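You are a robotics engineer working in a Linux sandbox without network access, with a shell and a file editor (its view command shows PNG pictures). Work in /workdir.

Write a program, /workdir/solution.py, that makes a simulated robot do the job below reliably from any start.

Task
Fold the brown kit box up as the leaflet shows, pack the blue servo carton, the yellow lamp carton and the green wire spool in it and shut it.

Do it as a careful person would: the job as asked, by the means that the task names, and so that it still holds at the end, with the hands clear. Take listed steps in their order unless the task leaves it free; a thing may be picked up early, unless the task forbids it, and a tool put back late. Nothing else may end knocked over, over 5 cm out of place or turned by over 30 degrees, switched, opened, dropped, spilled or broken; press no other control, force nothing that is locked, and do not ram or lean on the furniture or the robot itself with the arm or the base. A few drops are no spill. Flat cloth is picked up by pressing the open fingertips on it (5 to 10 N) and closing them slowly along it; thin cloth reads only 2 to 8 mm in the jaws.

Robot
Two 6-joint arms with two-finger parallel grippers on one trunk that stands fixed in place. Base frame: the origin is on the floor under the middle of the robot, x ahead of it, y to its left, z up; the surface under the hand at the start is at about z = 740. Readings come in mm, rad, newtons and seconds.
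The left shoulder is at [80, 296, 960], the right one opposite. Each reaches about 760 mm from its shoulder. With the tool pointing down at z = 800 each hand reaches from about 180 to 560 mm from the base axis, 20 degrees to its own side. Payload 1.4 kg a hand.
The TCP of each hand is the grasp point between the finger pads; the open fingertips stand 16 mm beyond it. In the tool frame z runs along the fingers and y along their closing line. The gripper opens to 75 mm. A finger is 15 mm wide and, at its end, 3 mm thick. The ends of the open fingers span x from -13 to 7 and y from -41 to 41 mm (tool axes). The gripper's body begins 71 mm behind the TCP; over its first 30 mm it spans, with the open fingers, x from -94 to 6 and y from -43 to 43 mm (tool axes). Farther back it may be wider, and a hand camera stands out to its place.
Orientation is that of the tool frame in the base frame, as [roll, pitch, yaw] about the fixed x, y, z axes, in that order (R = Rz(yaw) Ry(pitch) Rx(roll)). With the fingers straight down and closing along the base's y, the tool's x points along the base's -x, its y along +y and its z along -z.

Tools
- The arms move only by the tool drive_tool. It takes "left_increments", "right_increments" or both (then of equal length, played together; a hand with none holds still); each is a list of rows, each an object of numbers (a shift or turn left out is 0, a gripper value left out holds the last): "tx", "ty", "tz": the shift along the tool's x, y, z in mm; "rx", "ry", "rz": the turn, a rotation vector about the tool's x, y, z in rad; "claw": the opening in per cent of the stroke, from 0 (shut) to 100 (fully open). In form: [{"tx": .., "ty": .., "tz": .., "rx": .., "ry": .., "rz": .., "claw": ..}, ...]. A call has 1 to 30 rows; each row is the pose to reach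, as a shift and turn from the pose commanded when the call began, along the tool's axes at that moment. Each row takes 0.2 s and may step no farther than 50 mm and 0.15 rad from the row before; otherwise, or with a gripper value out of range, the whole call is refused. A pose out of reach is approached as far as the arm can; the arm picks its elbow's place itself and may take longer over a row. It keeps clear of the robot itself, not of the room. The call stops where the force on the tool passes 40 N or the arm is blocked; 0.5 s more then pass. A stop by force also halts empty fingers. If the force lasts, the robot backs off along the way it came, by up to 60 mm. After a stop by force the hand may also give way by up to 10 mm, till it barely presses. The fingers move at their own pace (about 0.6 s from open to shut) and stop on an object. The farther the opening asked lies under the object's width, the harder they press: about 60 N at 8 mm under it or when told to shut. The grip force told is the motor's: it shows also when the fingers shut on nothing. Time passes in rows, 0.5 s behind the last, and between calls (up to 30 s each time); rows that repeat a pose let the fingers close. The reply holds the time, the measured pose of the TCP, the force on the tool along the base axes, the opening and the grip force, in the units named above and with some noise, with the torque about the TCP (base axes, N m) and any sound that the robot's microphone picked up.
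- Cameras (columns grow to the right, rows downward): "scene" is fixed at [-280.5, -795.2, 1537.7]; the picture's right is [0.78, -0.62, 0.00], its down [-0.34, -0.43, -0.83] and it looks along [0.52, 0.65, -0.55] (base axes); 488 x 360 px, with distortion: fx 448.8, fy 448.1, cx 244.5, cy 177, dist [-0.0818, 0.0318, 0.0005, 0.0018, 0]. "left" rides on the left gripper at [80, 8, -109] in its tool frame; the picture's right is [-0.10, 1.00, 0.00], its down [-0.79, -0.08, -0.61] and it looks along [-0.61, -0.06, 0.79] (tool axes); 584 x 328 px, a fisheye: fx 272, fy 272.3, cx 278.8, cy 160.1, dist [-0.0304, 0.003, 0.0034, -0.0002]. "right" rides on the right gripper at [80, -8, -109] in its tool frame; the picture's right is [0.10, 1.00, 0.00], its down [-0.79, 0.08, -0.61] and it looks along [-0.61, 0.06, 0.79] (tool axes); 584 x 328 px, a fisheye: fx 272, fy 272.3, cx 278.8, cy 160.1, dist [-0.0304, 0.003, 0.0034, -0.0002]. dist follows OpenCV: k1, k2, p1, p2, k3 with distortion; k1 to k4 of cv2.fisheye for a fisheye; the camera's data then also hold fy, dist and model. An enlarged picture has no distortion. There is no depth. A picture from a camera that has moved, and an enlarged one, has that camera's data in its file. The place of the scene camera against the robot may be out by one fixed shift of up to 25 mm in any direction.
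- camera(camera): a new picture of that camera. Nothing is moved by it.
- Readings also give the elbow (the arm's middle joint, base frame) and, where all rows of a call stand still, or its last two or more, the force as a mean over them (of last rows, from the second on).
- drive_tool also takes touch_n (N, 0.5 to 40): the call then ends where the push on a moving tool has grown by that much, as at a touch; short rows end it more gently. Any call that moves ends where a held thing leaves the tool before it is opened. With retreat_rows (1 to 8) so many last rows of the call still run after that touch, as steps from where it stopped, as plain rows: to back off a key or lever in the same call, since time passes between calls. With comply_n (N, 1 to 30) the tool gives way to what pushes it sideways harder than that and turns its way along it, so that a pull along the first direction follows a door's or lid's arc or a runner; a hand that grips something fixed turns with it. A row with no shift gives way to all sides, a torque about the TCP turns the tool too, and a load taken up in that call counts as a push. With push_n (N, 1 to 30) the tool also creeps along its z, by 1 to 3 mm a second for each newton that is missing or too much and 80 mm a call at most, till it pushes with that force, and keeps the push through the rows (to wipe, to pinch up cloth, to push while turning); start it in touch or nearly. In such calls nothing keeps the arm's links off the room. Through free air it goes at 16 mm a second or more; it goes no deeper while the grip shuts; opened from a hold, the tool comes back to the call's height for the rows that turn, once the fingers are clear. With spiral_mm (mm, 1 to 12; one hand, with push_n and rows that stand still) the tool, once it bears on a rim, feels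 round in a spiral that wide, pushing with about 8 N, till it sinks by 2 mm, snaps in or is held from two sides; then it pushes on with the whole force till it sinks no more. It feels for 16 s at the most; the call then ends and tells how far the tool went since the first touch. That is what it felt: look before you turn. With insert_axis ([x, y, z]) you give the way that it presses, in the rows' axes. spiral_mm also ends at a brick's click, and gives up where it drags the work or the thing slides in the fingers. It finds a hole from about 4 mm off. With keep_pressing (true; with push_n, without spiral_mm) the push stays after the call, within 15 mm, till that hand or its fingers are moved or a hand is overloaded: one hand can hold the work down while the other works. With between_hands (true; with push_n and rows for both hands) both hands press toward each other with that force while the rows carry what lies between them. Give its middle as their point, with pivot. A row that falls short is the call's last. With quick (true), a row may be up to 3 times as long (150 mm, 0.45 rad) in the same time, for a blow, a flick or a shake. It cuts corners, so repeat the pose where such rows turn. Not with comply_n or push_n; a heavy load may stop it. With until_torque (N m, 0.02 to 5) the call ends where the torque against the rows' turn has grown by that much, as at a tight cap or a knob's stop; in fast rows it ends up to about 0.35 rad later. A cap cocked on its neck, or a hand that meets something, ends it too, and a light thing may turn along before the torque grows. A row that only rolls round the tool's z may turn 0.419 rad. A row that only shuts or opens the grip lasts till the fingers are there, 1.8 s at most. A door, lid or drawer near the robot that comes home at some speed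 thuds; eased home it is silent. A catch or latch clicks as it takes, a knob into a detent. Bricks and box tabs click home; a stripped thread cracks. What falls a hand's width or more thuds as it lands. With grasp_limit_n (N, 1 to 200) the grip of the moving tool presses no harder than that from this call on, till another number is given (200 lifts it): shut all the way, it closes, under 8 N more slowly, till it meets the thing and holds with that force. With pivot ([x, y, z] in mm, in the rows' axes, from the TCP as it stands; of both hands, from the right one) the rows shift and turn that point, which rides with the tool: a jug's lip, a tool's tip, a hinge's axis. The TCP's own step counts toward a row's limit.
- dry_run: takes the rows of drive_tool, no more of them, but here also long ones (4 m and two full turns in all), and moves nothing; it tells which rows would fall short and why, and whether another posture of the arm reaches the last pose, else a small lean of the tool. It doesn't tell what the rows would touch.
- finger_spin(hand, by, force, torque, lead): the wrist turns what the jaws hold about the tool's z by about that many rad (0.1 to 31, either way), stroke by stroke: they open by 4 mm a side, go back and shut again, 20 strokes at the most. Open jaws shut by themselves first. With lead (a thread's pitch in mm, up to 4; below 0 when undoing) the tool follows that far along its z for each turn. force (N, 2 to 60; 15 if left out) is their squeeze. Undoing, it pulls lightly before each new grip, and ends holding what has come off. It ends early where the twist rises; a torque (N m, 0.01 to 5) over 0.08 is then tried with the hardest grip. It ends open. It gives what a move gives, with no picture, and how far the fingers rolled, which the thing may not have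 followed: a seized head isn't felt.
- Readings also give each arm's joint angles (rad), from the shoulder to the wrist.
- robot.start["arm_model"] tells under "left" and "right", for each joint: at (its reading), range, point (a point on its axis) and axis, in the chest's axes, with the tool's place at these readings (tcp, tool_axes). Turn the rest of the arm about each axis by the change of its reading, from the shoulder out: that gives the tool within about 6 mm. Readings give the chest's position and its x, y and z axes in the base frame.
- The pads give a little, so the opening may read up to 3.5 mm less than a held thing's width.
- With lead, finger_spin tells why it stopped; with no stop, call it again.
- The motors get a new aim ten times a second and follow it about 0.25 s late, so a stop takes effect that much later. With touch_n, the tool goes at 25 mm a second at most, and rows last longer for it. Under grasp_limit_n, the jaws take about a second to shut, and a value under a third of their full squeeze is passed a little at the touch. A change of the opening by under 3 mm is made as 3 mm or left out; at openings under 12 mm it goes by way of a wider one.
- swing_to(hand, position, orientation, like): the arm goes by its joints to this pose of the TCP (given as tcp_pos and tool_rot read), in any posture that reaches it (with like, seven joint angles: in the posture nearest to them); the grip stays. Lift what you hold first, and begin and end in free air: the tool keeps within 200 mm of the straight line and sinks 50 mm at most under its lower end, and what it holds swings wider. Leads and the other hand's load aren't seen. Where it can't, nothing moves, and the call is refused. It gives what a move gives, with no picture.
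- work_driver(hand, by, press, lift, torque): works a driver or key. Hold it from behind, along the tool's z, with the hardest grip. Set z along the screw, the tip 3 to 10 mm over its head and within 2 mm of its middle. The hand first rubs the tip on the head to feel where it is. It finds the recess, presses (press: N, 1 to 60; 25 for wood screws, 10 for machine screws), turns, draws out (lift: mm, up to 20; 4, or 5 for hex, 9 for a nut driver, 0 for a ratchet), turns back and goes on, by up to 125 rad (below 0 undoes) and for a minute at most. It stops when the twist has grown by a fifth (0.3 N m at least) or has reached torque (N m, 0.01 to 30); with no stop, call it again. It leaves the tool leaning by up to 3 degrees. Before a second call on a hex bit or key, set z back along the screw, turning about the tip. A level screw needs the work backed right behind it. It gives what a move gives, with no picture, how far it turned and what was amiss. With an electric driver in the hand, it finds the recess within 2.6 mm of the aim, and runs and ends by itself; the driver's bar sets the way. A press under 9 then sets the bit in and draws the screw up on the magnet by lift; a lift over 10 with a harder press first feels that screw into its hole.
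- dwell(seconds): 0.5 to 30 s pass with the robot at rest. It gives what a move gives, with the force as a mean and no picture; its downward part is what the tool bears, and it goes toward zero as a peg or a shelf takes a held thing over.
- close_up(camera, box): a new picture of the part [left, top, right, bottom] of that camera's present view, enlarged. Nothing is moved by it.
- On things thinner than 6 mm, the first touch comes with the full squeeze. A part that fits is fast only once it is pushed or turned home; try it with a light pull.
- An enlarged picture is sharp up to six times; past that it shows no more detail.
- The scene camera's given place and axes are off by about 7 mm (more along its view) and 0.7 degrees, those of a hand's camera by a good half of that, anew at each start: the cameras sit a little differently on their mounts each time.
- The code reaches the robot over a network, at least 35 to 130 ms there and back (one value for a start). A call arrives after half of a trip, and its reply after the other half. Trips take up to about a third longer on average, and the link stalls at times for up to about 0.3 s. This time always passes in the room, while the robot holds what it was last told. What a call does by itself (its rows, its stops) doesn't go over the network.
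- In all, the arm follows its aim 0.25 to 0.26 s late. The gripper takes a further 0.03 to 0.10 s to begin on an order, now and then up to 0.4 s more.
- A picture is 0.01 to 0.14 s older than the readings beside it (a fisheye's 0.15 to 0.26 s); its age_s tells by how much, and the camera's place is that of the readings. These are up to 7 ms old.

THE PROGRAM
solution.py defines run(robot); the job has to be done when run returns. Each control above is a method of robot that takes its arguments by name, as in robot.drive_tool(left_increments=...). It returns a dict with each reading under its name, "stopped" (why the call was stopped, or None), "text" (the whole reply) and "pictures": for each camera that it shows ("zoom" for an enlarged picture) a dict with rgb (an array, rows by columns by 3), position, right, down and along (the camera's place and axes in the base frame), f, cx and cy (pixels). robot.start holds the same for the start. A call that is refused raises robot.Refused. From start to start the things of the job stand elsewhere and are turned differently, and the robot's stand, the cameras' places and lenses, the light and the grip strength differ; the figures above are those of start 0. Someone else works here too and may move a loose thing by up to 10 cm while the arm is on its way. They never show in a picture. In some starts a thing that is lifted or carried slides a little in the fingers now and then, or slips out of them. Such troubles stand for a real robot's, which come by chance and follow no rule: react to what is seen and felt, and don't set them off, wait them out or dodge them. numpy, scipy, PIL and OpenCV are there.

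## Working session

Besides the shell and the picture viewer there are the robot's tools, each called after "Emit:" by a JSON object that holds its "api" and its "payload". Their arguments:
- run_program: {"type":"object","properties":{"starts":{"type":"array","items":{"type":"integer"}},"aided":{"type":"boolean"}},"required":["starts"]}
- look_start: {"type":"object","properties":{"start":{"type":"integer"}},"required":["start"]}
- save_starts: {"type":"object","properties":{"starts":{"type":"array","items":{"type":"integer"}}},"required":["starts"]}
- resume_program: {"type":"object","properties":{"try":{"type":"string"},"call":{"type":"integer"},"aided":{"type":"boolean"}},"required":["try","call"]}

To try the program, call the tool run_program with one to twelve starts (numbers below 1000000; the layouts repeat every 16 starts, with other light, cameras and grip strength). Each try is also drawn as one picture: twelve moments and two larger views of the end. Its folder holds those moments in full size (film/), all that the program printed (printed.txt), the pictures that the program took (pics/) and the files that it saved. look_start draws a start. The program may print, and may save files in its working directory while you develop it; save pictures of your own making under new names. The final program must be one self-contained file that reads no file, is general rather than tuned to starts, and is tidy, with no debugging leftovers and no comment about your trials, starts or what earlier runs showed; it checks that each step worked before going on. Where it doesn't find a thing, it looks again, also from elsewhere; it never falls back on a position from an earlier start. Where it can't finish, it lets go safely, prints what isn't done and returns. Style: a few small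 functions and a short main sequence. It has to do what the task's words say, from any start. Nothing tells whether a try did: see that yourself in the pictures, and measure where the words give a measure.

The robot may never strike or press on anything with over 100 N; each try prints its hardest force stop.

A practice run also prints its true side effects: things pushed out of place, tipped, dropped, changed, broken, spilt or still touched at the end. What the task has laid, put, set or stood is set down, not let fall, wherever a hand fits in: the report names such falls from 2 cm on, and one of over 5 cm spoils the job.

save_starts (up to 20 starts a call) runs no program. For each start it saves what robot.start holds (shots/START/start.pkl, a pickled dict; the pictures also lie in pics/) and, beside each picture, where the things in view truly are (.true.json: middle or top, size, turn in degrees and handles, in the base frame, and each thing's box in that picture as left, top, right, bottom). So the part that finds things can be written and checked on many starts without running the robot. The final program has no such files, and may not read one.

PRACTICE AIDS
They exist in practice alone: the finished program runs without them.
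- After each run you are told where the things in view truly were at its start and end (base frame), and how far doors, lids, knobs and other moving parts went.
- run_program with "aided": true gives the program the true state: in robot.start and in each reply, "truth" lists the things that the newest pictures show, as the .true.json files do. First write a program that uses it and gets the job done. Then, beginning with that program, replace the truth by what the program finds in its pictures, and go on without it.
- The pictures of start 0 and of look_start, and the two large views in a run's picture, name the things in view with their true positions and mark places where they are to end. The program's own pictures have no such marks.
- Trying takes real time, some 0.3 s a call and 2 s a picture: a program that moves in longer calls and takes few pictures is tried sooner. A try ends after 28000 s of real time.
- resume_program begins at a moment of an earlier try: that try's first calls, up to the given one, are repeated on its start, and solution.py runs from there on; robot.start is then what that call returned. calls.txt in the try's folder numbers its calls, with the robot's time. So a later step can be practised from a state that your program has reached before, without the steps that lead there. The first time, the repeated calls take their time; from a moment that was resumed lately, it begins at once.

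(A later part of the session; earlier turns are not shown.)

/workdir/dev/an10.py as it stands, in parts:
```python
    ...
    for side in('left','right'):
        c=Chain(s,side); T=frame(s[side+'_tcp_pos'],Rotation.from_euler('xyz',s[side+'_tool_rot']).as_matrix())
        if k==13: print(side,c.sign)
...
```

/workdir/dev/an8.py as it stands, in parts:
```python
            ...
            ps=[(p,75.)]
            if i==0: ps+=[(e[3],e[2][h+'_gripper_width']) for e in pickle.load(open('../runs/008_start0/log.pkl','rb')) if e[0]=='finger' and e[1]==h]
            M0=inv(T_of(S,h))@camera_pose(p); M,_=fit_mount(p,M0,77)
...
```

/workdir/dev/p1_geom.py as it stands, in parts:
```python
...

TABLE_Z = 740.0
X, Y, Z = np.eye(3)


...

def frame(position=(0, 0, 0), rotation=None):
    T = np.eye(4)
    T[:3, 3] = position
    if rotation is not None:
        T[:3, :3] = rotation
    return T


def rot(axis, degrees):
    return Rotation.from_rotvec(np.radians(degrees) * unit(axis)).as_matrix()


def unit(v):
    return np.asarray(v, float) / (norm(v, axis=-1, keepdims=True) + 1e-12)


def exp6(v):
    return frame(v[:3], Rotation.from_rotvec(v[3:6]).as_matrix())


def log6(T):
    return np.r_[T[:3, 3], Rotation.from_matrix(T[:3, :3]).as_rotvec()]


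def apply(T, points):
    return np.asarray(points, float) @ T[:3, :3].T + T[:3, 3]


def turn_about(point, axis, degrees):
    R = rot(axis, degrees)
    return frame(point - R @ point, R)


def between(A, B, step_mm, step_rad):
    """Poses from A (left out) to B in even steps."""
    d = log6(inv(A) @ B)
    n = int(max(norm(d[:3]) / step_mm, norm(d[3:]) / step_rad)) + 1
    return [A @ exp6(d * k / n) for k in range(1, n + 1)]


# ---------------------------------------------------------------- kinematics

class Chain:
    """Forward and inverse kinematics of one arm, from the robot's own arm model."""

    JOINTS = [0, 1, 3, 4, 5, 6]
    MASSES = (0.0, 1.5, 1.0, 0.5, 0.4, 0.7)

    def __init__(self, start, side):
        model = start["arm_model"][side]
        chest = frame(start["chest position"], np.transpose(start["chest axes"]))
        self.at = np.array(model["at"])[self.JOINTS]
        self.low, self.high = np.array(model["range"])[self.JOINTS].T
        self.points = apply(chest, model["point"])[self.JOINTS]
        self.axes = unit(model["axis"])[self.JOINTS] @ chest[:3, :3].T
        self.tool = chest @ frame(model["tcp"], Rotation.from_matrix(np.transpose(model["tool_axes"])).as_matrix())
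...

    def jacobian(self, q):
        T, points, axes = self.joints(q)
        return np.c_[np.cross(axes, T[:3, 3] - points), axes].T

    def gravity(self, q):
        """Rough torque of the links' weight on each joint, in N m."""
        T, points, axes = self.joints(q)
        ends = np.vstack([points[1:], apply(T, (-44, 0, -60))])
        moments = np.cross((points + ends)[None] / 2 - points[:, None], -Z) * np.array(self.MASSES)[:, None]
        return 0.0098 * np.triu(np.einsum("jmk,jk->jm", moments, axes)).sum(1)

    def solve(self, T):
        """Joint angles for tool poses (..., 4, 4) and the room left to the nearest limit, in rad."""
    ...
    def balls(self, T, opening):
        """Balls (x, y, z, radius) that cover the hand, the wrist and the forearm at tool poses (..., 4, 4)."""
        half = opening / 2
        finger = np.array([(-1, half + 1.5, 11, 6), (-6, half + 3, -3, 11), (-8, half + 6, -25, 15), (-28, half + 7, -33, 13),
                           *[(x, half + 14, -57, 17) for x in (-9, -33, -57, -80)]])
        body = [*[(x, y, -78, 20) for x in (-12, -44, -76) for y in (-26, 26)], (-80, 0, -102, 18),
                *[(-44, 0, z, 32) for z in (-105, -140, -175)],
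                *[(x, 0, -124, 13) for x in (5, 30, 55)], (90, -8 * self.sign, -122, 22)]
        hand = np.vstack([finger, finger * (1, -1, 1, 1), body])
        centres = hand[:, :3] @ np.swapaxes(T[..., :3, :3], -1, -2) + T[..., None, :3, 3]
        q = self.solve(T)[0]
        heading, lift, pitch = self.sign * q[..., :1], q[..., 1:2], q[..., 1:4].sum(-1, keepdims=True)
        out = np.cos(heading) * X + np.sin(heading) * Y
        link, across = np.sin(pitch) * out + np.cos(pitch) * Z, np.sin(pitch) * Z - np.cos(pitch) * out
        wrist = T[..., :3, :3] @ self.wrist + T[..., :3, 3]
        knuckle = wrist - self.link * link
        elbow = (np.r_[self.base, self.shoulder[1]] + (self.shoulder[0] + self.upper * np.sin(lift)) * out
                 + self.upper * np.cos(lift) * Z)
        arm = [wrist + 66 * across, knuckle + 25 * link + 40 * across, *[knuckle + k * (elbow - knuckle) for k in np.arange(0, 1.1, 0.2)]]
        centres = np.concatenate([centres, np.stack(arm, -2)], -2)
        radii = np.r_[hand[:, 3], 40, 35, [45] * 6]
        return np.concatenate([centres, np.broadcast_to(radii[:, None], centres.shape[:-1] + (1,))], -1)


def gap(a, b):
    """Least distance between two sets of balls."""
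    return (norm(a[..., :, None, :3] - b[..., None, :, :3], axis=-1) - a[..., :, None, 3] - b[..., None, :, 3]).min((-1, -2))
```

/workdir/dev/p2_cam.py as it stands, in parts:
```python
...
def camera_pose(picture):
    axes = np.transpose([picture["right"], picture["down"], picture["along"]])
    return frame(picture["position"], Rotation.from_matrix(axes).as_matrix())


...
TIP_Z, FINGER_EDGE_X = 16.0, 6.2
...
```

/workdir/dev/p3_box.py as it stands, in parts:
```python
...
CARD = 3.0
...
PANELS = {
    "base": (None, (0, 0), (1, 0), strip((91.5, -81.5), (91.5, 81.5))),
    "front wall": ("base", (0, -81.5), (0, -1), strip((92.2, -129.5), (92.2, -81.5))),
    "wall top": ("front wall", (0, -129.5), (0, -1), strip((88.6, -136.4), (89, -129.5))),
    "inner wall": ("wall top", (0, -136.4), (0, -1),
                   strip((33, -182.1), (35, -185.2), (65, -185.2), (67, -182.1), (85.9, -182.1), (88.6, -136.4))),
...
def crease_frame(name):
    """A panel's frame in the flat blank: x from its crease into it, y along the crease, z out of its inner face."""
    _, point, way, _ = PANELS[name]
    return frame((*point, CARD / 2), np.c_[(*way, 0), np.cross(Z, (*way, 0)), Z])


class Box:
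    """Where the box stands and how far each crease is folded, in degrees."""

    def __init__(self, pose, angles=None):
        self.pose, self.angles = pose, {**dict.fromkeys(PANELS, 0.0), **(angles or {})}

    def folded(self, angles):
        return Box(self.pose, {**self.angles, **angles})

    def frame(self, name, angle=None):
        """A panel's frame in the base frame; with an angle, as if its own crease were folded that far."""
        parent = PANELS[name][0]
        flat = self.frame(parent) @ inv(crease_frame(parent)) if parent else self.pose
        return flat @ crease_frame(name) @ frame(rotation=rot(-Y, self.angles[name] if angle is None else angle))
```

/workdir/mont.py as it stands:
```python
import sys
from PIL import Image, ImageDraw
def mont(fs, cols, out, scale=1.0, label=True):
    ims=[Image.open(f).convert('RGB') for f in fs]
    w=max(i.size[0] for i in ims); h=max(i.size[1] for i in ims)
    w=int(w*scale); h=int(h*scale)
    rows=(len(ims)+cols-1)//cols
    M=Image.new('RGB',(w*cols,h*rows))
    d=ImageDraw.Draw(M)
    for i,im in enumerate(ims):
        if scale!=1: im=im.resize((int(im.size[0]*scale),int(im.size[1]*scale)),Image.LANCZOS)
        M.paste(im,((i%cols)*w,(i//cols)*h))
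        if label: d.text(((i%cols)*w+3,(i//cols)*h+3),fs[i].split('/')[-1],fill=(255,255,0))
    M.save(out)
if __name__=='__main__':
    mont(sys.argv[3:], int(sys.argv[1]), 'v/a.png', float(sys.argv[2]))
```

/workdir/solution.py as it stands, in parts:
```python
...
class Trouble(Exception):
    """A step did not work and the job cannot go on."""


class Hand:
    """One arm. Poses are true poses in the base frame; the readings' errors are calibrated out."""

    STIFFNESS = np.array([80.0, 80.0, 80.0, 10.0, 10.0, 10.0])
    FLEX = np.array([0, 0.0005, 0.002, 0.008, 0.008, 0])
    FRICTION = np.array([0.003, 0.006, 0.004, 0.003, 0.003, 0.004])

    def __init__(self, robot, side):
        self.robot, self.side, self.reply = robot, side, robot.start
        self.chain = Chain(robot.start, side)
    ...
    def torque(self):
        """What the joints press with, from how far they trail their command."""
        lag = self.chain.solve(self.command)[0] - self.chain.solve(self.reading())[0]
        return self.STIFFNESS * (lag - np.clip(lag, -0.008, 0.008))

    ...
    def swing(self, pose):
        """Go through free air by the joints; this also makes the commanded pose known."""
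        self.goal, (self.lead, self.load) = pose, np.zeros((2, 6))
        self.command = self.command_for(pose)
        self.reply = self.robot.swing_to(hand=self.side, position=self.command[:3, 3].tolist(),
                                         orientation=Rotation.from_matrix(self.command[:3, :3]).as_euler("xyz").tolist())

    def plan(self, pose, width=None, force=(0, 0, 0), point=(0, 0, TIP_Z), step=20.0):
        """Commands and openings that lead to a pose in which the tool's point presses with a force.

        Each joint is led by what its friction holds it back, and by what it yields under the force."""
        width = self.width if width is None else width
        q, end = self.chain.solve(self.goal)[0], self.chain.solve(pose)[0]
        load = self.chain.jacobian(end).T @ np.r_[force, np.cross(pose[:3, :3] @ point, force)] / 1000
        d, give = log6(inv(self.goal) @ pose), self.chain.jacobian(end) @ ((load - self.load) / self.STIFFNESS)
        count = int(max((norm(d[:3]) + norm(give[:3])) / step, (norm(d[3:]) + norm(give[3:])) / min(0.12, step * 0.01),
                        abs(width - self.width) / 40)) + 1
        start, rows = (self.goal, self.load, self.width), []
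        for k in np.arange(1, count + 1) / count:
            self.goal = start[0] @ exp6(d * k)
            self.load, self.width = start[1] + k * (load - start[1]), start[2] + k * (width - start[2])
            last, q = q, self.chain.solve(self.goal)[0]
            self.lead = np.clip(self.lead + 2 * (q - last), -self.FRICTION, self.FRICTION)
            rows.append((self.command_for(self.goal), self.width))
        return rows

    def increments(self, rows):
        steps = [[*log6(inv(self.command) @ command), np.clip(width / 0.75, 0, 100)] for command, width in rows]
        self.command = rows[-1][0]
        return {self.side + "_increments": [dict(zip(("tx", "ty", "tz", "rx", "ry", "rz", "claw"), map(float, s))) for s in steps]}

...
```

```bash
cd /workdir; ls shots/0 shots/0/pics; python3 - <<'EOF'
import json,glob
for f in sorted(glob.glob('shots/0/pics/*.true.json')):
    d=json.load(open(f)); print(f)
    L=d if isinstance(d,list) else d.get('things',d)
    for t in L:
        if 'brown kit box ' in t['name'] and 'inside' not in t['name']: continue
        print('  ',t)
EOF
cat dev/an5.py; ls v; ls /workdir
```

```text
shots/0:
pics
start.pkl

shots/0/pics:
000_left.json
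000_left.png
000_left.true.json
000_right.json
000_right.png
000_right.true.json
000_scene.json
000_scene.png
000_scene.true.json
shots/0/pics/000_left.true.json
   {'name': 'brown kit box', 'centre': [432.0, -23.0, 741.0], 'size': [183.0, 163.0, 3.0], 'yaw': 163.0, 'tilt': 0, 'foot_top_z': [740.0, 743.0], 'box': [68, 65, 175, 185]}
   {'name': 'blue servo carton', 'centre': [386.0, 298.0, 751.0], 'size': [60.0, 42.0, 22.0], 'yaw': 152.0, 'tilt': 0, 'foot_top_z': [740.0, 762.0], 'box': [308, 60, 366, 119]}
   {'name': 'brown kit box inside', 'top': [432.0, -25.0, 743.0], 'size': [156.0, 126.0], 'yaw': 163.0}
   {'name': 'yellow lamp carton', 'centre': [528.0, 266.0, 750.0], 'size': [70.0, 36.0, 20.0], 'yaw': -165.0, 'tilt': 0, 'foot_top_z': [740.0, 760.0], 'box': [292, 151, 326, 196]}
   {'name': 'green wire spool', 'centre': [699.0, 191.0, 751.0], 'size': [46.0, 45.0, 22.0], 'yaw': -28.0, 'tilt': 0, 'foot_top_z': [740.0, 762.0], 'box': [261, 227, 284, 248]}
shots/0/pics/000_right.true.json
   {'name': 'brown kit box', 'centre': [432.0, -23.0, 741.0], 'size': [183.0, 163.0, 3.0], 'yaw': 163.0, 'tilt': 0, 'foot_top_z': [740.0, 743.0], 'box': [211, 83, 362, 213]}
   {'name': 'blue servo carton', 'centre': [386.0, 298.0, 751.0], 'size': [60.0, 42.0, 22.0], 'yaw': 152.0, 'tilt': 0, 'foot_top_z': [740.0, 762.0], 'box': [453, 138, 490, 182]}
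   {'name': 'brown kit box inside', 'top': [432.0, -25.0, 743.0], 'size': [156.0, 126.0], 'yaw': 163.0}
   {'name': 'yellow lamp carton', 'centre': [528.0, 266.0, 750.0], 'size': [70.0, 36.0, 20.0], 'yaw': -165.0, 'tilt': 0, 'foot_top_z': [740.0, 760.0], 'box': [418, 199, 439, 222]}
   {'name': 'green wire spool', 'centre': [699.0, 191.0, 751.0], 'size': [46.0, 45.0, 22.0], 'yaw': -28.0, 'tilt': 0, 'foot_top_z': [740.0, 762.0]}
shots/0/pics/000_scene.true.json
   {'name': 'brown kit box', 'centre': [432.0, -23.0, 741.0], 'size': [183.0, 163.0, 3.0], 'yaw': 163.0, 'tilt': 0, 'foot_top_z': [740.0, 743.0], 'box': [238, 187, 313, 233]}
   {'name': 'blue servo carton', 'centre': [386.0, 298.0, 751.0], 'size': [60.0, 42.0, 22.0], 'yaw': 152.0, 'tilt': 0, 'foot_top_z': [740.0, 762.0], 'box': [187, 159, 206, 173]}
   {'name': 'brown kit box inside', 'top': [432.0, -25.0, 743.0], 'size': [156.0, 126.0], 'yaw': 163.0}
   {'name': 'yellow lamp carton', 'centre': [528.0, 266.0, 750.0], 'size': [70.0, 36.0, 20.0], 'yaw': -165.0, 'tilt': 0, 'foot_top_z': [740.0, 760.0]}
   {'name': 'green wire spool', 'centre': [699.0, 191.0, 751.0], 'size': [46.0, 45.0, 22.0], 'yaw': -28.0, 'tilt': 0, 'foot_top_z': [740.0, 762.0], 'box': [281, 143, 295, 155]}
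import pickle,json,glob
from vis0 import *
from PIL import Image
np.set_printoptions(precision=2,suppress=True,linewidth=200)
rows=[]
for h in ('left','right'):
    ims=[]
    for i in range(8):
        S=pickle.load(open(f'../shots/{i}/start.pkl','rb'))
        p=S['pictures'][h]; M=inv(T_of(S,h))@cam_T(p)
        im=draw(p,M,np.array([[6,s*37.5,z] for s in (1,-1) for z in (16,0,-20,-40)]+[[-7,s*37.5,16] for s in (1,-1)]),s=2)
        ims.append(im[180:480,330:780])
    rows+= [np.hstack(ims[:4]),np.hstack(ims[4:])]
Image.fromarray(np.vstack(rows)).save('../v/a.png')
003.png
016.png
017.png
021.png
026.png
030.png
a.png
all_left.png
all_right.png
all_scene.png
__pycache__
an1.py
dev
geo0.py
mont.py
pics
rect0.py
runs
shots
solution.py
start0
v
```

View /workdir/v/all_scene.png

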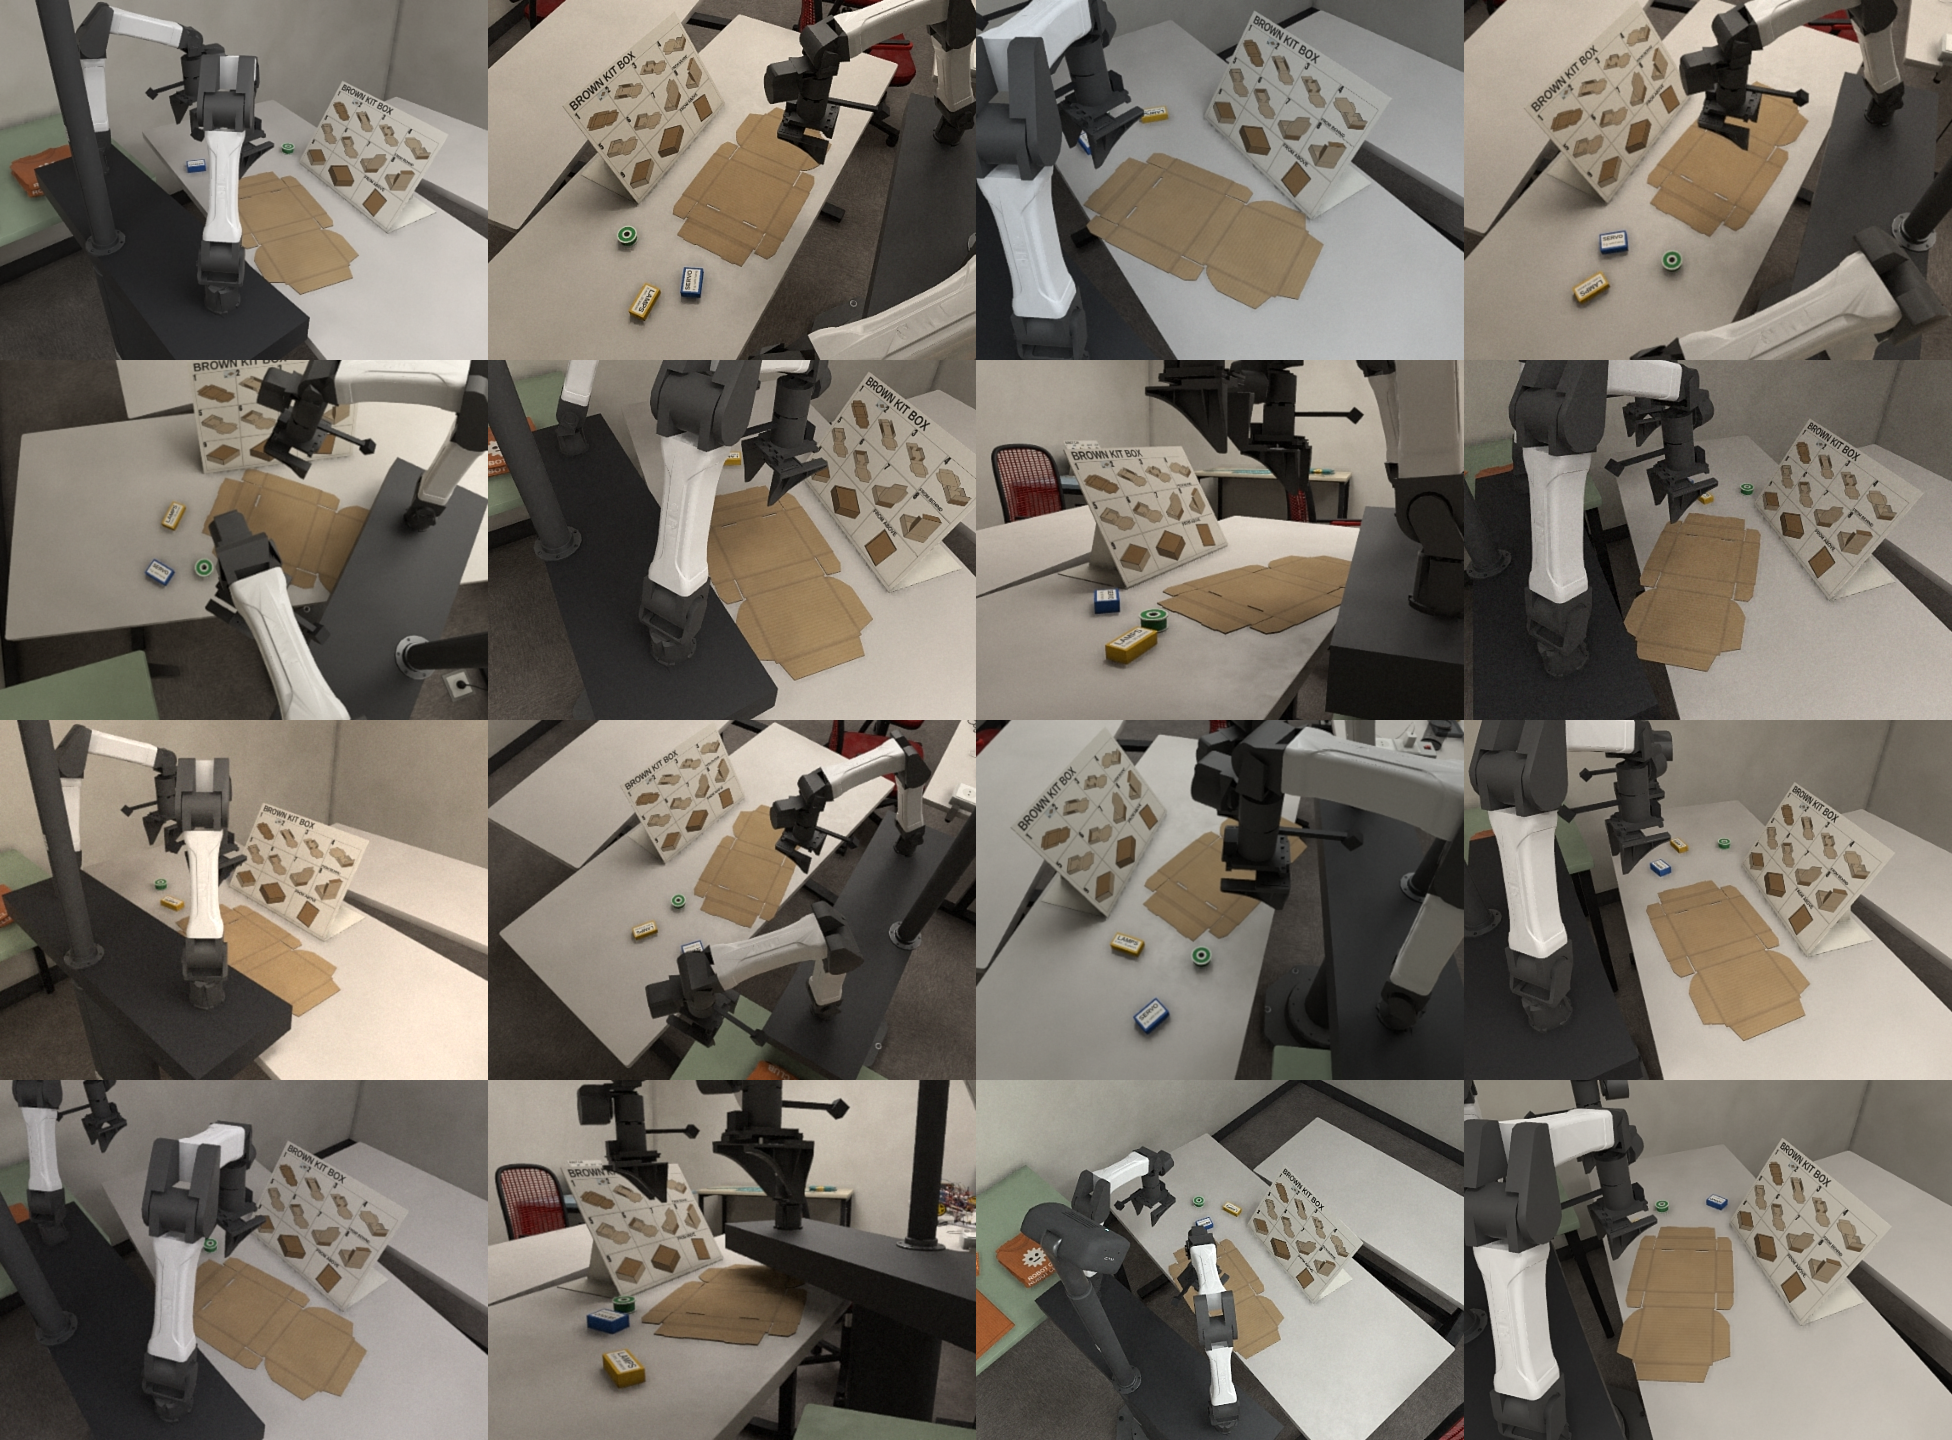

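```bash
cd /workdir; ls pics | head; ls runs/00*/ | head -60; cat rect0.py; grep -l leaflet shots/*/pics/*.true.json | wc -l; python3 - <<'EOF'
import json,glob
for i in range(16):
    seen={}
    for f in sorted(glob.glob(f'shots/{i}/pics/*.true.json')):
        for t in json.load(open(f)):
            if 'centre' in t: seen[t['name']]=t
    print(i,{k[:10]:(t['centre'][:2],t['yaw']) for k,t in seen.items() if not k.startswith('brown kit box ')})
EOF
```

```text
runs/002_start1/:
calls.txt
film
film.png
pics
printed.txt
solution.py

runs/003_start1/:
calls.txt
film
film.png
pics
printed.txt
solution.py

runs/004_start1/:
calls.txt
film
film.png
log.pkl
pics
printed.txt
solution.py

runs/005_start0/:
calls.txt
film
film.png
log.pkl
pics
printed.txt
solution.py

runs/006_start0/:
calls.txt
film
film.png
pics
printed.txt
solution.py

runs/007_start0/:
calls.txt
film
film.png
log.pkl
pics
printed.txt
solution.py
state.pkl

runs/008_start0/:
calls.txt
film
film.png
log.pkl
pics
printed.txt
solution.py
import pickle, numpy as np, cv2
from PIL import Image
log=pickle.load(open('runs/004_start1/log.pkl','rb'))
a=np.radians(171.6); c=np.array([490,-44,743.])
R=np.array([[np.cos(a),-np.sin(a),0],[np.sin(a),np.cos(a),0],[0,0,1]])
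s=2.5
xs=np.arange(-170,170,1/s); ys=np.arange(350,-220,-1/s)
X,Y=np.meshgrid(xs,ys)
P=np.stack([X,Y,0*X],-1)@R.T+c
out=np.zeros(X.shape+(3,),np.uint8)
for r in log[1:8]:
    p=r['pictures']['zoom']
    d=P-p['position']
    z=d@p['along']; u=p['f']*(d@p['right'])/z+p['cx']; v=p['f']*(d@p['down'])/z+p['cy']
    h,w=p['rgb'].shape[:2]
    im=cv2.remap(p['rgb'],u.astype('f4'),v.astype('f4'),cv2.INTER_CUBIC)
    m=(u>1)&(u<w-2)&(v>1)&(v<h-2)
    out[m]=im[m]
Image.fromarray(out).save('v/a.png')
6
0 {}
1 {}
2 {}
3 {}
4 {}
5 {}
6 {}
7 {}
8 {}
9 {}
10 {}
11 {}
12 {}
13 {}
14 {}
15 {}
```

```bash
cd /workdir; cat > dev/layouts.py <<'EOF'
import json,glob,numpy as np
def things(i):
    seen={}
    for f in sorted(glob.glob(f'/workdir/shots/{i}/pics/*.true.json')):
        d=json.load(open(f)); L=d if isinstance(d,list) else d.get('things',d)
        for t in L:
            if 'centre' in t: seen[t['name']]=t
    return seen
if __name__=='__main__':
  for i in range(16):
    s=things(i); b=s['brown kit box']; a=np.radians(b['yaw']); R=np.array([[np.cos(a),-np.sin(a)],[np.sin(a),np.cos(a)]])
    loc=lambda p: tuple(int(v) for v in (np.array(p[:2])-b['centre'][:2])@R)
    print(i,b['centre'][:2],b['yaw'],'L',loc((60,300)),'R',loc((60,-300)),{k[:5]:loc(t['centre'])+((round((t['yaw']-b['yaw'])%360),) if 'leaf' in k else ()) for k,t in s.items() if not k.startswith('brown kit box')})
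EOF
python3 dev/layouts.py; ls runs/002_start1/pics runs/003_start1/pics
```

```text
0 [432.0, -23.0] 163.0 L (450, -200) R (274, 373) {'blue ': (137, -293), 'yello': (-7, -304), 'green': (-192, -282)}
1 [490.0, -44.0] 172.0 L (473, -280) R (390, 313) {'blue ': (11, -270), 'yello': (-52, -356), 'green': (-180, -245), 'folde': (534, -555)}
2 [414.0, -106.0] -162.0 L (211, -495) R (396, 75) {'blue ': (-77, -294), 'yello': (-247, -214), 'green': (-184, -341)}
3 [404.0, -113.0] 167.0 L (428, -325) R (293, 259) {'blue ': (-89, -313), 'yello': (-64, -424), 'green': (48, -282)}
4 [353.0, -169.0] 99.0 L (509, 216) R (-83, 309) {'blue ': (222, -239), 'yello': (68, -266), 'green': (174, -138), 'box l': (-260, -99, 118)}
5 [356.0, -89.0] 171.0 L (353, -337) R (259, 254) {'blue ': (73, -283), 'yello': (-32, -314), 'green': (-159, -239)}
6 [330.0, 0.0] 154.0 L (374, -151) R (111, 387) {'blue ': (-133, -254), 'yello': (35, -314), 'green': (-9, -245)}
7 [428.0, -64.0] 141.0 L (515, -51) R (137, 414) {'blue ': (141, -329), 'yello': (63, -274), 'green': (-72, -340)}
8 [351.0, -79.0] 173.0 L (335, -340) R (261, 254) {'blue ': (-195, -346), 'yello': (43, -271), 'green': (13, -401)}
9 [470.0, -26.0] -171.0 L (353, -386) R (447, 206) {'blue ': (-42, -323), 'yello': (-207, -317), 'green': (-157, -187), 'folde': (331, -666)}
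10 [427.0, -77.0] 147.0 L (513, -116) R (186, 386) {'blue ': (141, -372), 'yello': (-23, -289), 'green': (131, -205)}
11 [454.0, -115.0] 175.0 L (428, -379) R (376, 218) {'blue ': (42, -294), 'yello': (-58, -410), 'green': (-209, -358)}
12 [358.0, -133.0] -166.0 L (184, -492) R (329, 89) {'blue ': (-341, -265), 'yello': (-314, -361), 'green': (-125, -209)}
13 [274.0, -165.0] 140.0 L (462, -218) R (77, 240) {'blue ': (-174, -169), 'yello': (-69, -319), 'green': (-187, -86), 'box l': (-261, 193, 76)}
14 [446.0, 89.0] 163.0 L (430, -88) R (255, 484) {'blue ': (-86, -237), 'yello': (-224, -248), 'green': (-125, -352)}
15 [453.0, 22.0] 148.0 L (480, -27) R (162, 481) {'blue ': (-91, -309), 'yello': (172, -165), 'green': (92, -279)}
runs/002_start1/pics:
000_left.json
000_left.png
000_right.json
000_right.png
000_scene.json
000_scene.png
001_zoom.json
001_zoom.png
002_zoom.json
002_zoom.png
003_zoom.json
003_zoom.png
004_zoom.json
004_zoom.png
005_zoom.json
005_zoom.png
006_zoom.json
006_zoom.png

runs/003_start1/pics:
000_left.json
000_left.png
000_right.json
000_right.png
000_scene.json
000_scene.png
002_right.json
002_right.png
003_scene.json
003_scene.png
004_zoom.json
004_zoom.png
005_zoom.json
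005_zoom.png
006_zoom.json
006_zoom.png
007_zoom.json
007_zoom.png
008_zoom.json
008_zoom.png
009_zoom.json
009_zoom.png
010_zoom.json
010_zoom.png
011_zoom.json
011_zoom.png
012_zoom.json
012_zoom.png
013_zoom.json
013_zoom.png
014_zoom.json
014_zoom.png
015_zoom.json
015_zoom.png
```

```bash
cd /workdir; python3 mont.py 3 0.8 runs/002_start1/pics/00[1-6]_zoom.png
```

```text
(no output)
```

View /workdir/v/a.png

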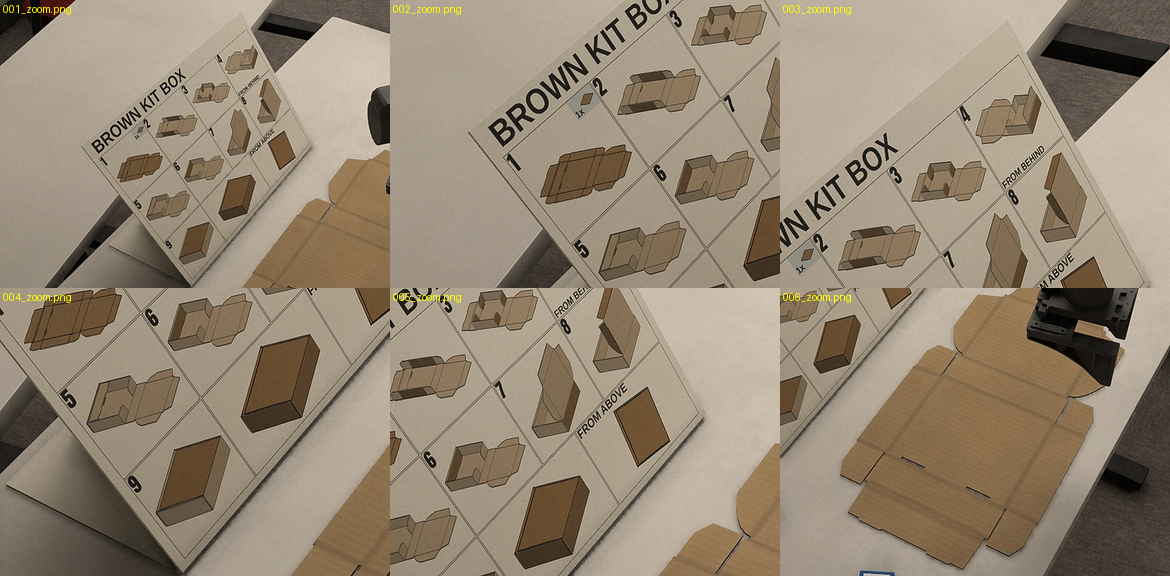

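```bash
cd /workdir/dev
cp p4_hand.py old_p4_hand.py; cp x_common.py old_x_common.py
cat >> p3_box.py <<'EOF'

    def distances(self, points):
        """From points (..., 3) to each panel."""
        return np.stack([block_distance(apply(inv(self.frame(name)), points), *BOUNDS[name]) for name in PANELS], -1)
EOF
python3 - <<'EOF'
s=open('p3_box.py').read()
s=s.replace('''class Box:''','''OUTLINES = {name: apply(inv(crease_frame(name)), [(x, y, CARD / 2) for x, y in PANELS[name][3]]) for name in PANELS}
BOUNDS = {name: (points.min(0) - CARD / 2 * Z, points.max(0) + CARD / 2 * Z) for name, points in OUTLINES.items()}


class Box:''')
open('p3_box.py','w').write(s)
s=open('p1_geom.py').read()
s=s.replace('''def frame(position=(0, 0, 0), rotation=None):
    T = np.eye(4)
    T[:3, 3] = position
    if rotation is not None:
        T[:3, :3] = rotation
    return T


def rot(axis, degrees):
    return Rotation.from_rotvec(np.radians(degrees) * unit(axis)).as_matrix()
''','''def frame(position=(0, 0, 0), rotation=np.eye(3)):
    """One pose, or an array of poses."""
    T = np.zeros(np.broadcast_shapes(np.shape(position)[:-1], np.shape(rotation)[:-2]) + (4, 4))
    T[..., :3, :3], T[..., :3, 3], T[..., 3, 3] = rotation, position, 1
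    return T


def rot(axis, degrees):
    angle = np.radians(degrees)[..., None, None]
    K = np.cross(np.eye(3), unit(axis)[..., None, :])
    return np.eye(3) + np.sin(angle) * K + (1 - np.cos(angle)) * K @ K
''')
s=s.replace('''def apply(T, points):
    return np.asarray(points, float) @ T[:3, :3].T + T[:3, 3]
''','''def apply(T, points):
    return np.asarray(points, float) @ T[:3, :3].T + T[:3, 3]


def grid(*values):
    """All combinations, as one array for each list of values."""
    return [a.ravel() for a in np.meshgrid(*values, indexing="ij")]


def block_distance(points, low, high):
    return norm(points - np.clip(points, low, high), axis=-1)
''')
i=s.index('def between(A, B'); j=s.index('# ---------------------------------------------------------------- kinematics')
s=s[:i]+s[j:]
open('p1_geom.py','w').write(s)
EOF
cat > p4_hand.py <<'EOF'


# ---------------------------------------------------------------- the hands

class Trouble(Exception):
    """A step did not work and the job cannot go on."""


class Hand:
    """One arm. Poses are true poses in the base frame; the readings' errors are calibrated out."""

    STIFFNESS = np.array([80.0, 80.0, 80.0, 10.0, 10.0, 10.0])
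    FLEX = np.array([0, 0.0005, 0.002, 0.008, 0.008, 0])
    FRICTION = np.array([0.003, 0.006, 0.004, 0.003, 0.003, 0.004])

    def __init__(self, rig, side):
        start = rig.robot.start
        self.rig, self.side, self.chain = rig, side, Chain(start, side)
        self.offsets, self.lead, self.load = np.zeros((3, 6))
        self.command = self.reading()
        self.goal, self.width = self.pose(), self.opening()
        self.mount = inv(self.reading()) @ camera_pose(start["pictures"][side])
        self.home = self.pointing((250, -400 * self.chain.sign, 1000), 0, 0)

    @property
    def other(self):
        return self.rig.hands[self.side == "left"]

    def pointing(self, position, tilt, roll):
        """The pose in which the fingers point down and, by the tilt, away from the arm's base."""
        away = np.asarray(position)[..., :2] - self.chain.base
        heading = np.degrees(np.arctan2(away[..., 1], away[..., 0]))
        return frame(position, rot(Z, heading) @ rot(Y, 180 - tilt) @ rot(Z, roll))

    def reading(self):
        rotation = Rotation.from_euler("xyz", self.rig.reply[self.side + "_tool_rot"])
        return frame(self.rig.reply[self.side + "_tcp_pos"], rotation.as_matrix())

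    def opening(self):
        return self.rig.reply[self.side + "_gripper_width"]

    def torque(self):
        """What the joints press with, from how far they trail their command."""
        lag = self.chain.solve(self.command)[0] - self.chain.solve(self.reading())[0]
        return self.STIFFNESS * (lag - np.clip(lag, -0.008, 0.008))

    def joint_error(self, q, torque=0):
        return self.offsets + self.FLEX * (self.chain.gravity(q) - torque)

    def pose(self, reading=None):
        reading, torque = (self.reading(), self.torque()) if reading is None else (reading, 0)
        q = self.chain.solve(reading)[0]
        return self.chain.pose(q + self.joint_error(q, torque)) @ inv(self.chain.pose(q)) @ reading

    def command_for(self, pose):
        q = self.chain.solve(pose)[0]
        aim = q - self.joint_error(q - self.offsets, self.load) + self.lead + self.load / self.STIFFNESS
        return self.chain.pose(aim) @ inv(self.chain.pose(q)) @ pose

    def plan(self, pose, width=None, force=(0, 0, 0), point=(0, 0, TIP_Z), step=20.0):
        """Commands and openings that lead to a pose in which the tool's point presses with a force.

        Each joint is led by what its friction holds it back, and by what it yields under the force."""
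        width = self.width if width is None else width
        q, end = self.chain.solve(self.goal)[0], self.chain.solve(pose)[0]
        load = self.chain.jacobian(end).T @ np.r_[force, np.cross(pose[:3, :3] @ point, force)] / 1000
        d, give = log6(inv(self.goal) @ pose), self.chain.jacobian(end) @ ((load - self.load) / self.STIFFNESS)
        count = int(max((norm(d[:3]) + norm(give[:3])) / step, (norm(d[3:]) + norm(give[3:])) / min(0.125, step * 0.008),
                        abs(width - self.width) / 40)) + 1
        start, rows = (self.goal, self.load, self.width), []
        for k in np.arange(1, count + 1) / count:
            self.goal = start[0] @ exp6(d * k)
            self.load, self.width = start[1] + k * (load - start[1]), start[2] + k * (width - start[2])
            last, q = q, self.chain.solve(self.goal)[0]
            self.lead = np.clip(self.lead + 2 * (q - last), -self.FRICTION, self.FRICTION)
            rows.append((self.command_for(self.goal), self.width))
        return rows

    def increments(self, rows):
        steps = [[*log6(inv(self.command) @ command), np.clip(width / 0.75, 0, 100)] for command, width in rows]
        self.command = rows[-1][0]
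        return {self.side + "_increments": [dict(zip(("tx", "ty", "tz", "rx", "ry", "rz", "claw"), map(float, s))) for s in steps]}

    def drive(self, rows, grip=200):
        """Play the rows; False where the robot stopped them."""
        for k in range(0, len(rows), 30):
            self.rig.reply = self.rig.robot.drive_tool(**self.increments(rows[k:k + 30]), grasp_limit_n=grip)
            if self.rig.reply["stopped"]:
                self.command, self.load = self.reading(), np.zeros(6)
                self.goal = self.pose()
                return False
        return True

    def move(self, *poses, grip=200, **how):
        return self.drive([row for pose in poses for row in self.plan(pose, **how)], grip)

    def swing(self, pose):
        """Go through free air by the joints; this also makes the commanded pose known."""
        self.goal, (self.lead, self.load) = pose, np.zeros((2, 6))
        self.command = self.command_for(pose)
        self.rig.reply = self.rig.robot.swing_to(hand=self.side, position=self.command[:3, 3].tolist(),
                                                 orientation=Rotation.from_matrix(self.command[:3, :3]).as_euler("xyz").tolist())

    def clearance(self, poses, width, box, touched=()):
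        """Least distance to the robot's shelf, the table and the box; the fingers may touch the named things."""
        balls = self.chain.balls(poses, width)
        points = balls[..., :3]
        near = np.concatenate([box.distances(points), points[..., 2:] - TABLE_Z,
                               np.stack([block_distance(points, *block) for block in ROBOT_BLOCKS], -1)], -1)
        near[..., :Chain.FINGER_BALLS, [[*PANELS, "table"].index(name) for name in touched]] = np.inf
        return (near.min(-1) - balls[..., 3]).min(-1)

    def ease(self, paths, width, boxes, touched=()):
        """How well each path (n, k, 4, 4) suits this arm: 1 is easy, under 0 it is out of reach or hits something."""
        q, room = self.chain.solve(paths)
        ease = np.minimum(room / 0.3, (2.75 - q[..., 2]) / 0.6).min(-1)
        ease = np.where(abs(np.diff(q, axis=-2)).max((-1, -2), initial=0) < 2, np.minimum(ease, 1), -1)
        for k, box in enumerate(boxes):
            some = ease > 0
            ease[some] = np.minimum(ease[some], self.clearance(paths[some, k], width, box, touched) / 15)
        return ease

    def route(self, pose, width):
        """Poses along a way by the joints that keeps clear of everything."""
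        start, end = self.chain.solve(self.goal)[0], self.chain.solve(pose)[0]
        avoid = self.other.chain.balls(self.other.goal, self.other.width)
        home, best = self.chain.solve(self.home)[0], (-np.inf, None)
        for trial in range(60):
            via = (start + end) / 2 + (trial > 0) * self.rig.random.normal(0, (0.25, 0.25, 0.25, 0.4, 0.3, 0.5))
            via = np.clip(via + min(trial, 4) / 8 * (home - via) * (trial % 2, 1, 1, 0, 0, 0), self.chain.low + 0.1, self.chain.high - 0.1)
            poses = [pose for a, b in ((start, via), (via, end)) for pose in self.chain.sweep(a, b)]
            T = np.array([self.goal] + poses)
            free = np.minimum(self.clearance(T, width, self.rig.box), gap(self.chain.balls(T, width), avoid) - 10)
            steps = np.arange(len(T))
            margin = (free - np.minimum(25, np.minimum(free[0] + 3 * steps, free[-1] + 3 * steps[::-1]) - 4)).min()
            if margin >= 0:
                return poses[:-1] + [pose]
            best = max(best, (margin, poses[:-1] + [pose]), key=lambda entry: entry[0])
        if best[0] < -15:
            raise Trouble(f"no free way for the {self.side} hand")
        return best[1]

    def travel(self, pose, width=None):
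        for step in (44, 20, 10):
            width = self.width if width is None else width
            if self.move(*self.route(pose, max(width, self.width)), width=width, step=step):
                return
        raise Trouble(f"the {self.side} arm is blocked")

    def park(self):
        if norm(log6(inv(self.goal) @ self.home)) > 1:
            self.travel(self.home)

    def picture(self):
        self.rig.reply = self.rig.robot.dwell(seconds=0.5)
        return self.rig.robot.camera(camera=self.side)["pictures"][self.side]


class Rig:
    """The robot, its last readings and what is known of the box."""

    def __init__(self, robot):
        self.robot, self.reply, self.box = robot, robot.start, None
        self.random = np.random.default_rng(0)
        self.hands = [Hand(self, "left"), Hand(self, "right")]

    def choose(self, paths, width, boxes, touched=(), cost=0):
        """The hand and the number of the path that suit best."""
        ease = np.array([hand.ease(paths, width, boxes, touched) for hand in self.hands])
        side, number = np.unravel_index(np.argmax(np.where(ease > 0, ease - cost, -9)), ease.shape)
        if ease[side, number] <= 0:
            raise Trouble("the work is out of reach")
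        return self.hands[side], number
EOF
python3 - <<'EOF'
s=open('p1_geom.py').read()
s=s.replace('''    JOINTS = [0, 1, 3, 4, 5, 6]
''','''    JOINTS = [0, 1, 3, 4, 5, 6]
    FINGER_BALLS = 8
''')
s=s.replace('''        finger = np.array([(-1, half + 1.5, 11, 6), (-6, half + 3, -3, 11), (-8, half + 6, -25, 15), (-28, half + 7, -33, 13),
                           *[(x, half + 14, -57, 17) for x in (-9, -33, -57, -80)]])
        body = [*[(x, y, -78, 20)''','''        finger = np.array([(-1, half + 1.5, 11, 6), (-6, half + 3, -3, 11), (-8, half + 6, -25, 15), (-28, half + 7, -33, 13)])
        body = [*[(x, y, -57, 17) for x in (-9, -33, -57, -80) for y in (-half - 14, half + 14)],
                *[(x, y, -78, 20)''')
s=s.replace('''    def jacobian(self, q):''','''    def sweep(self, start, end):
        """Tool poses from one set of joint angles to another, a row apart."""
        rate = [self.jacobian(start + k * (end - start)) @ (end - start) for k in (0, 0.5, 1)]
        count = int(max(max(norm(v[:3]) / 40, norm(v[3:]) / 0.118) for v in rate)) + 1
        return [self.pose(start + (end - start) * (k + 1) / count) for k in range(count)]

    def jacobian(self, q):''')
s=s.replace('''TABLE_Z = 740.0
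''','''TABLE_Z = 740.0
ROBOT_BLOCKS = (((-200, -445, 805), (162, 445, 885)), ((10, 250, 885), (115, 350, 1000)), ((10, -350, 885), (115, -250, 1000)))
''')
open('p1_geom.py','w').write(s)
EOF
cat p1_geom.py p2_cam.py p3_box.py p4_hand.py > lib2.py; python3 - <<'EOF'
import sys; sys.path.insert(0,'/workdir/dev')
from lib2 import *
import pickle
print(np.allclose(rot([1,2,3],40),Rotation.from_rotvec(np.radians(40)*unit([1,2,3])).as_matrix()), rot(Z,np.arange(3)).shape, rot(np.eye(3),10).shape)
class Rb: start=pickle.load(open('/workdir/shots/2/start.pkl','rb'))
rig=Rig(Rb); h=rig.hands[0]; print(h.home.round(2),h.chain.solve(h.home), h.other.side, BOUNDS)
EOF
```

```text
True (3, 3, 3) (3, 3, 3)
[[-8.8e-01 -4.7e-01  0.0e+00  2.5e+02]
 [-4.7e-01  8.8e-01  0.0e+00  4.0e+02]
 [-0.0e+00  0.0e+00 -1.0e+00  1.0e+03]
 [ 0.0e+00  0.0e+00  0.0e+00  1.0e+00]] (array([-4.84505436e-01, -4.91578930e-02,  1.79435696e+00,  1.39639359e+00,
        1.57079633e+00,  1.52141993e-04]), np.float64(0.13949641061896867)) right {'base': (array([-91.5, -81.5,  -1.5]), array([91.5, 81.5,  1.5])), 'front wall': (array([  0. , -92.2,  -1.5]), array([48. , 92.2,  1.5])), 'wall top': (array([  0. , -89. ,  -1.5]), array([ 6.9, 89. ,  1.5])), 'inner wall': (array([  0. , -88.6,  -1.5]), array([48.8, 88.6,  1.5])), 'back wall': (array([  0. , -91.4,  -1.5]), array([48.5, 91.4,  1.5])), 'lid': (array([  0. , -87.4,  -1.5]), array([152.8,  87.4,   1.5])), 'lid flap': (array([  0. , -82. ,  -1.5]), array([39.9, 82. ,  1.5])), 'right side': (array([  0. , -78.4,  -1.5]), array([48. , 78.4,  1.5])), 'right front ear': (array([  0. , -20.9,  -1.5]), array([59.4, 21.6,  1.5])), 'right back ear': (array([  0. , -21.5,  -1.5]), array([55.8, 21.2,  1.5])), 'right lid wing': (array([  0. , -83.9,  -1.5]), array([39.4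, 56.2,  1.5])), 'left side': (array([  0. , -78.4,  -1.5]), array([48. , 78.4,  1.5])), 'left front ear': (array([  0. , -21.6,  -1.5]), array([59.4, 20.9,  1.5])), 'left back ear': (array([  0. , -21.2,  -1.5]), array([55.8, 21.5,  1.5])), 'left lid wing': (array([  0. , -56.2,  -1.5]), array([39.4, 83.9,  1.5]))}
```

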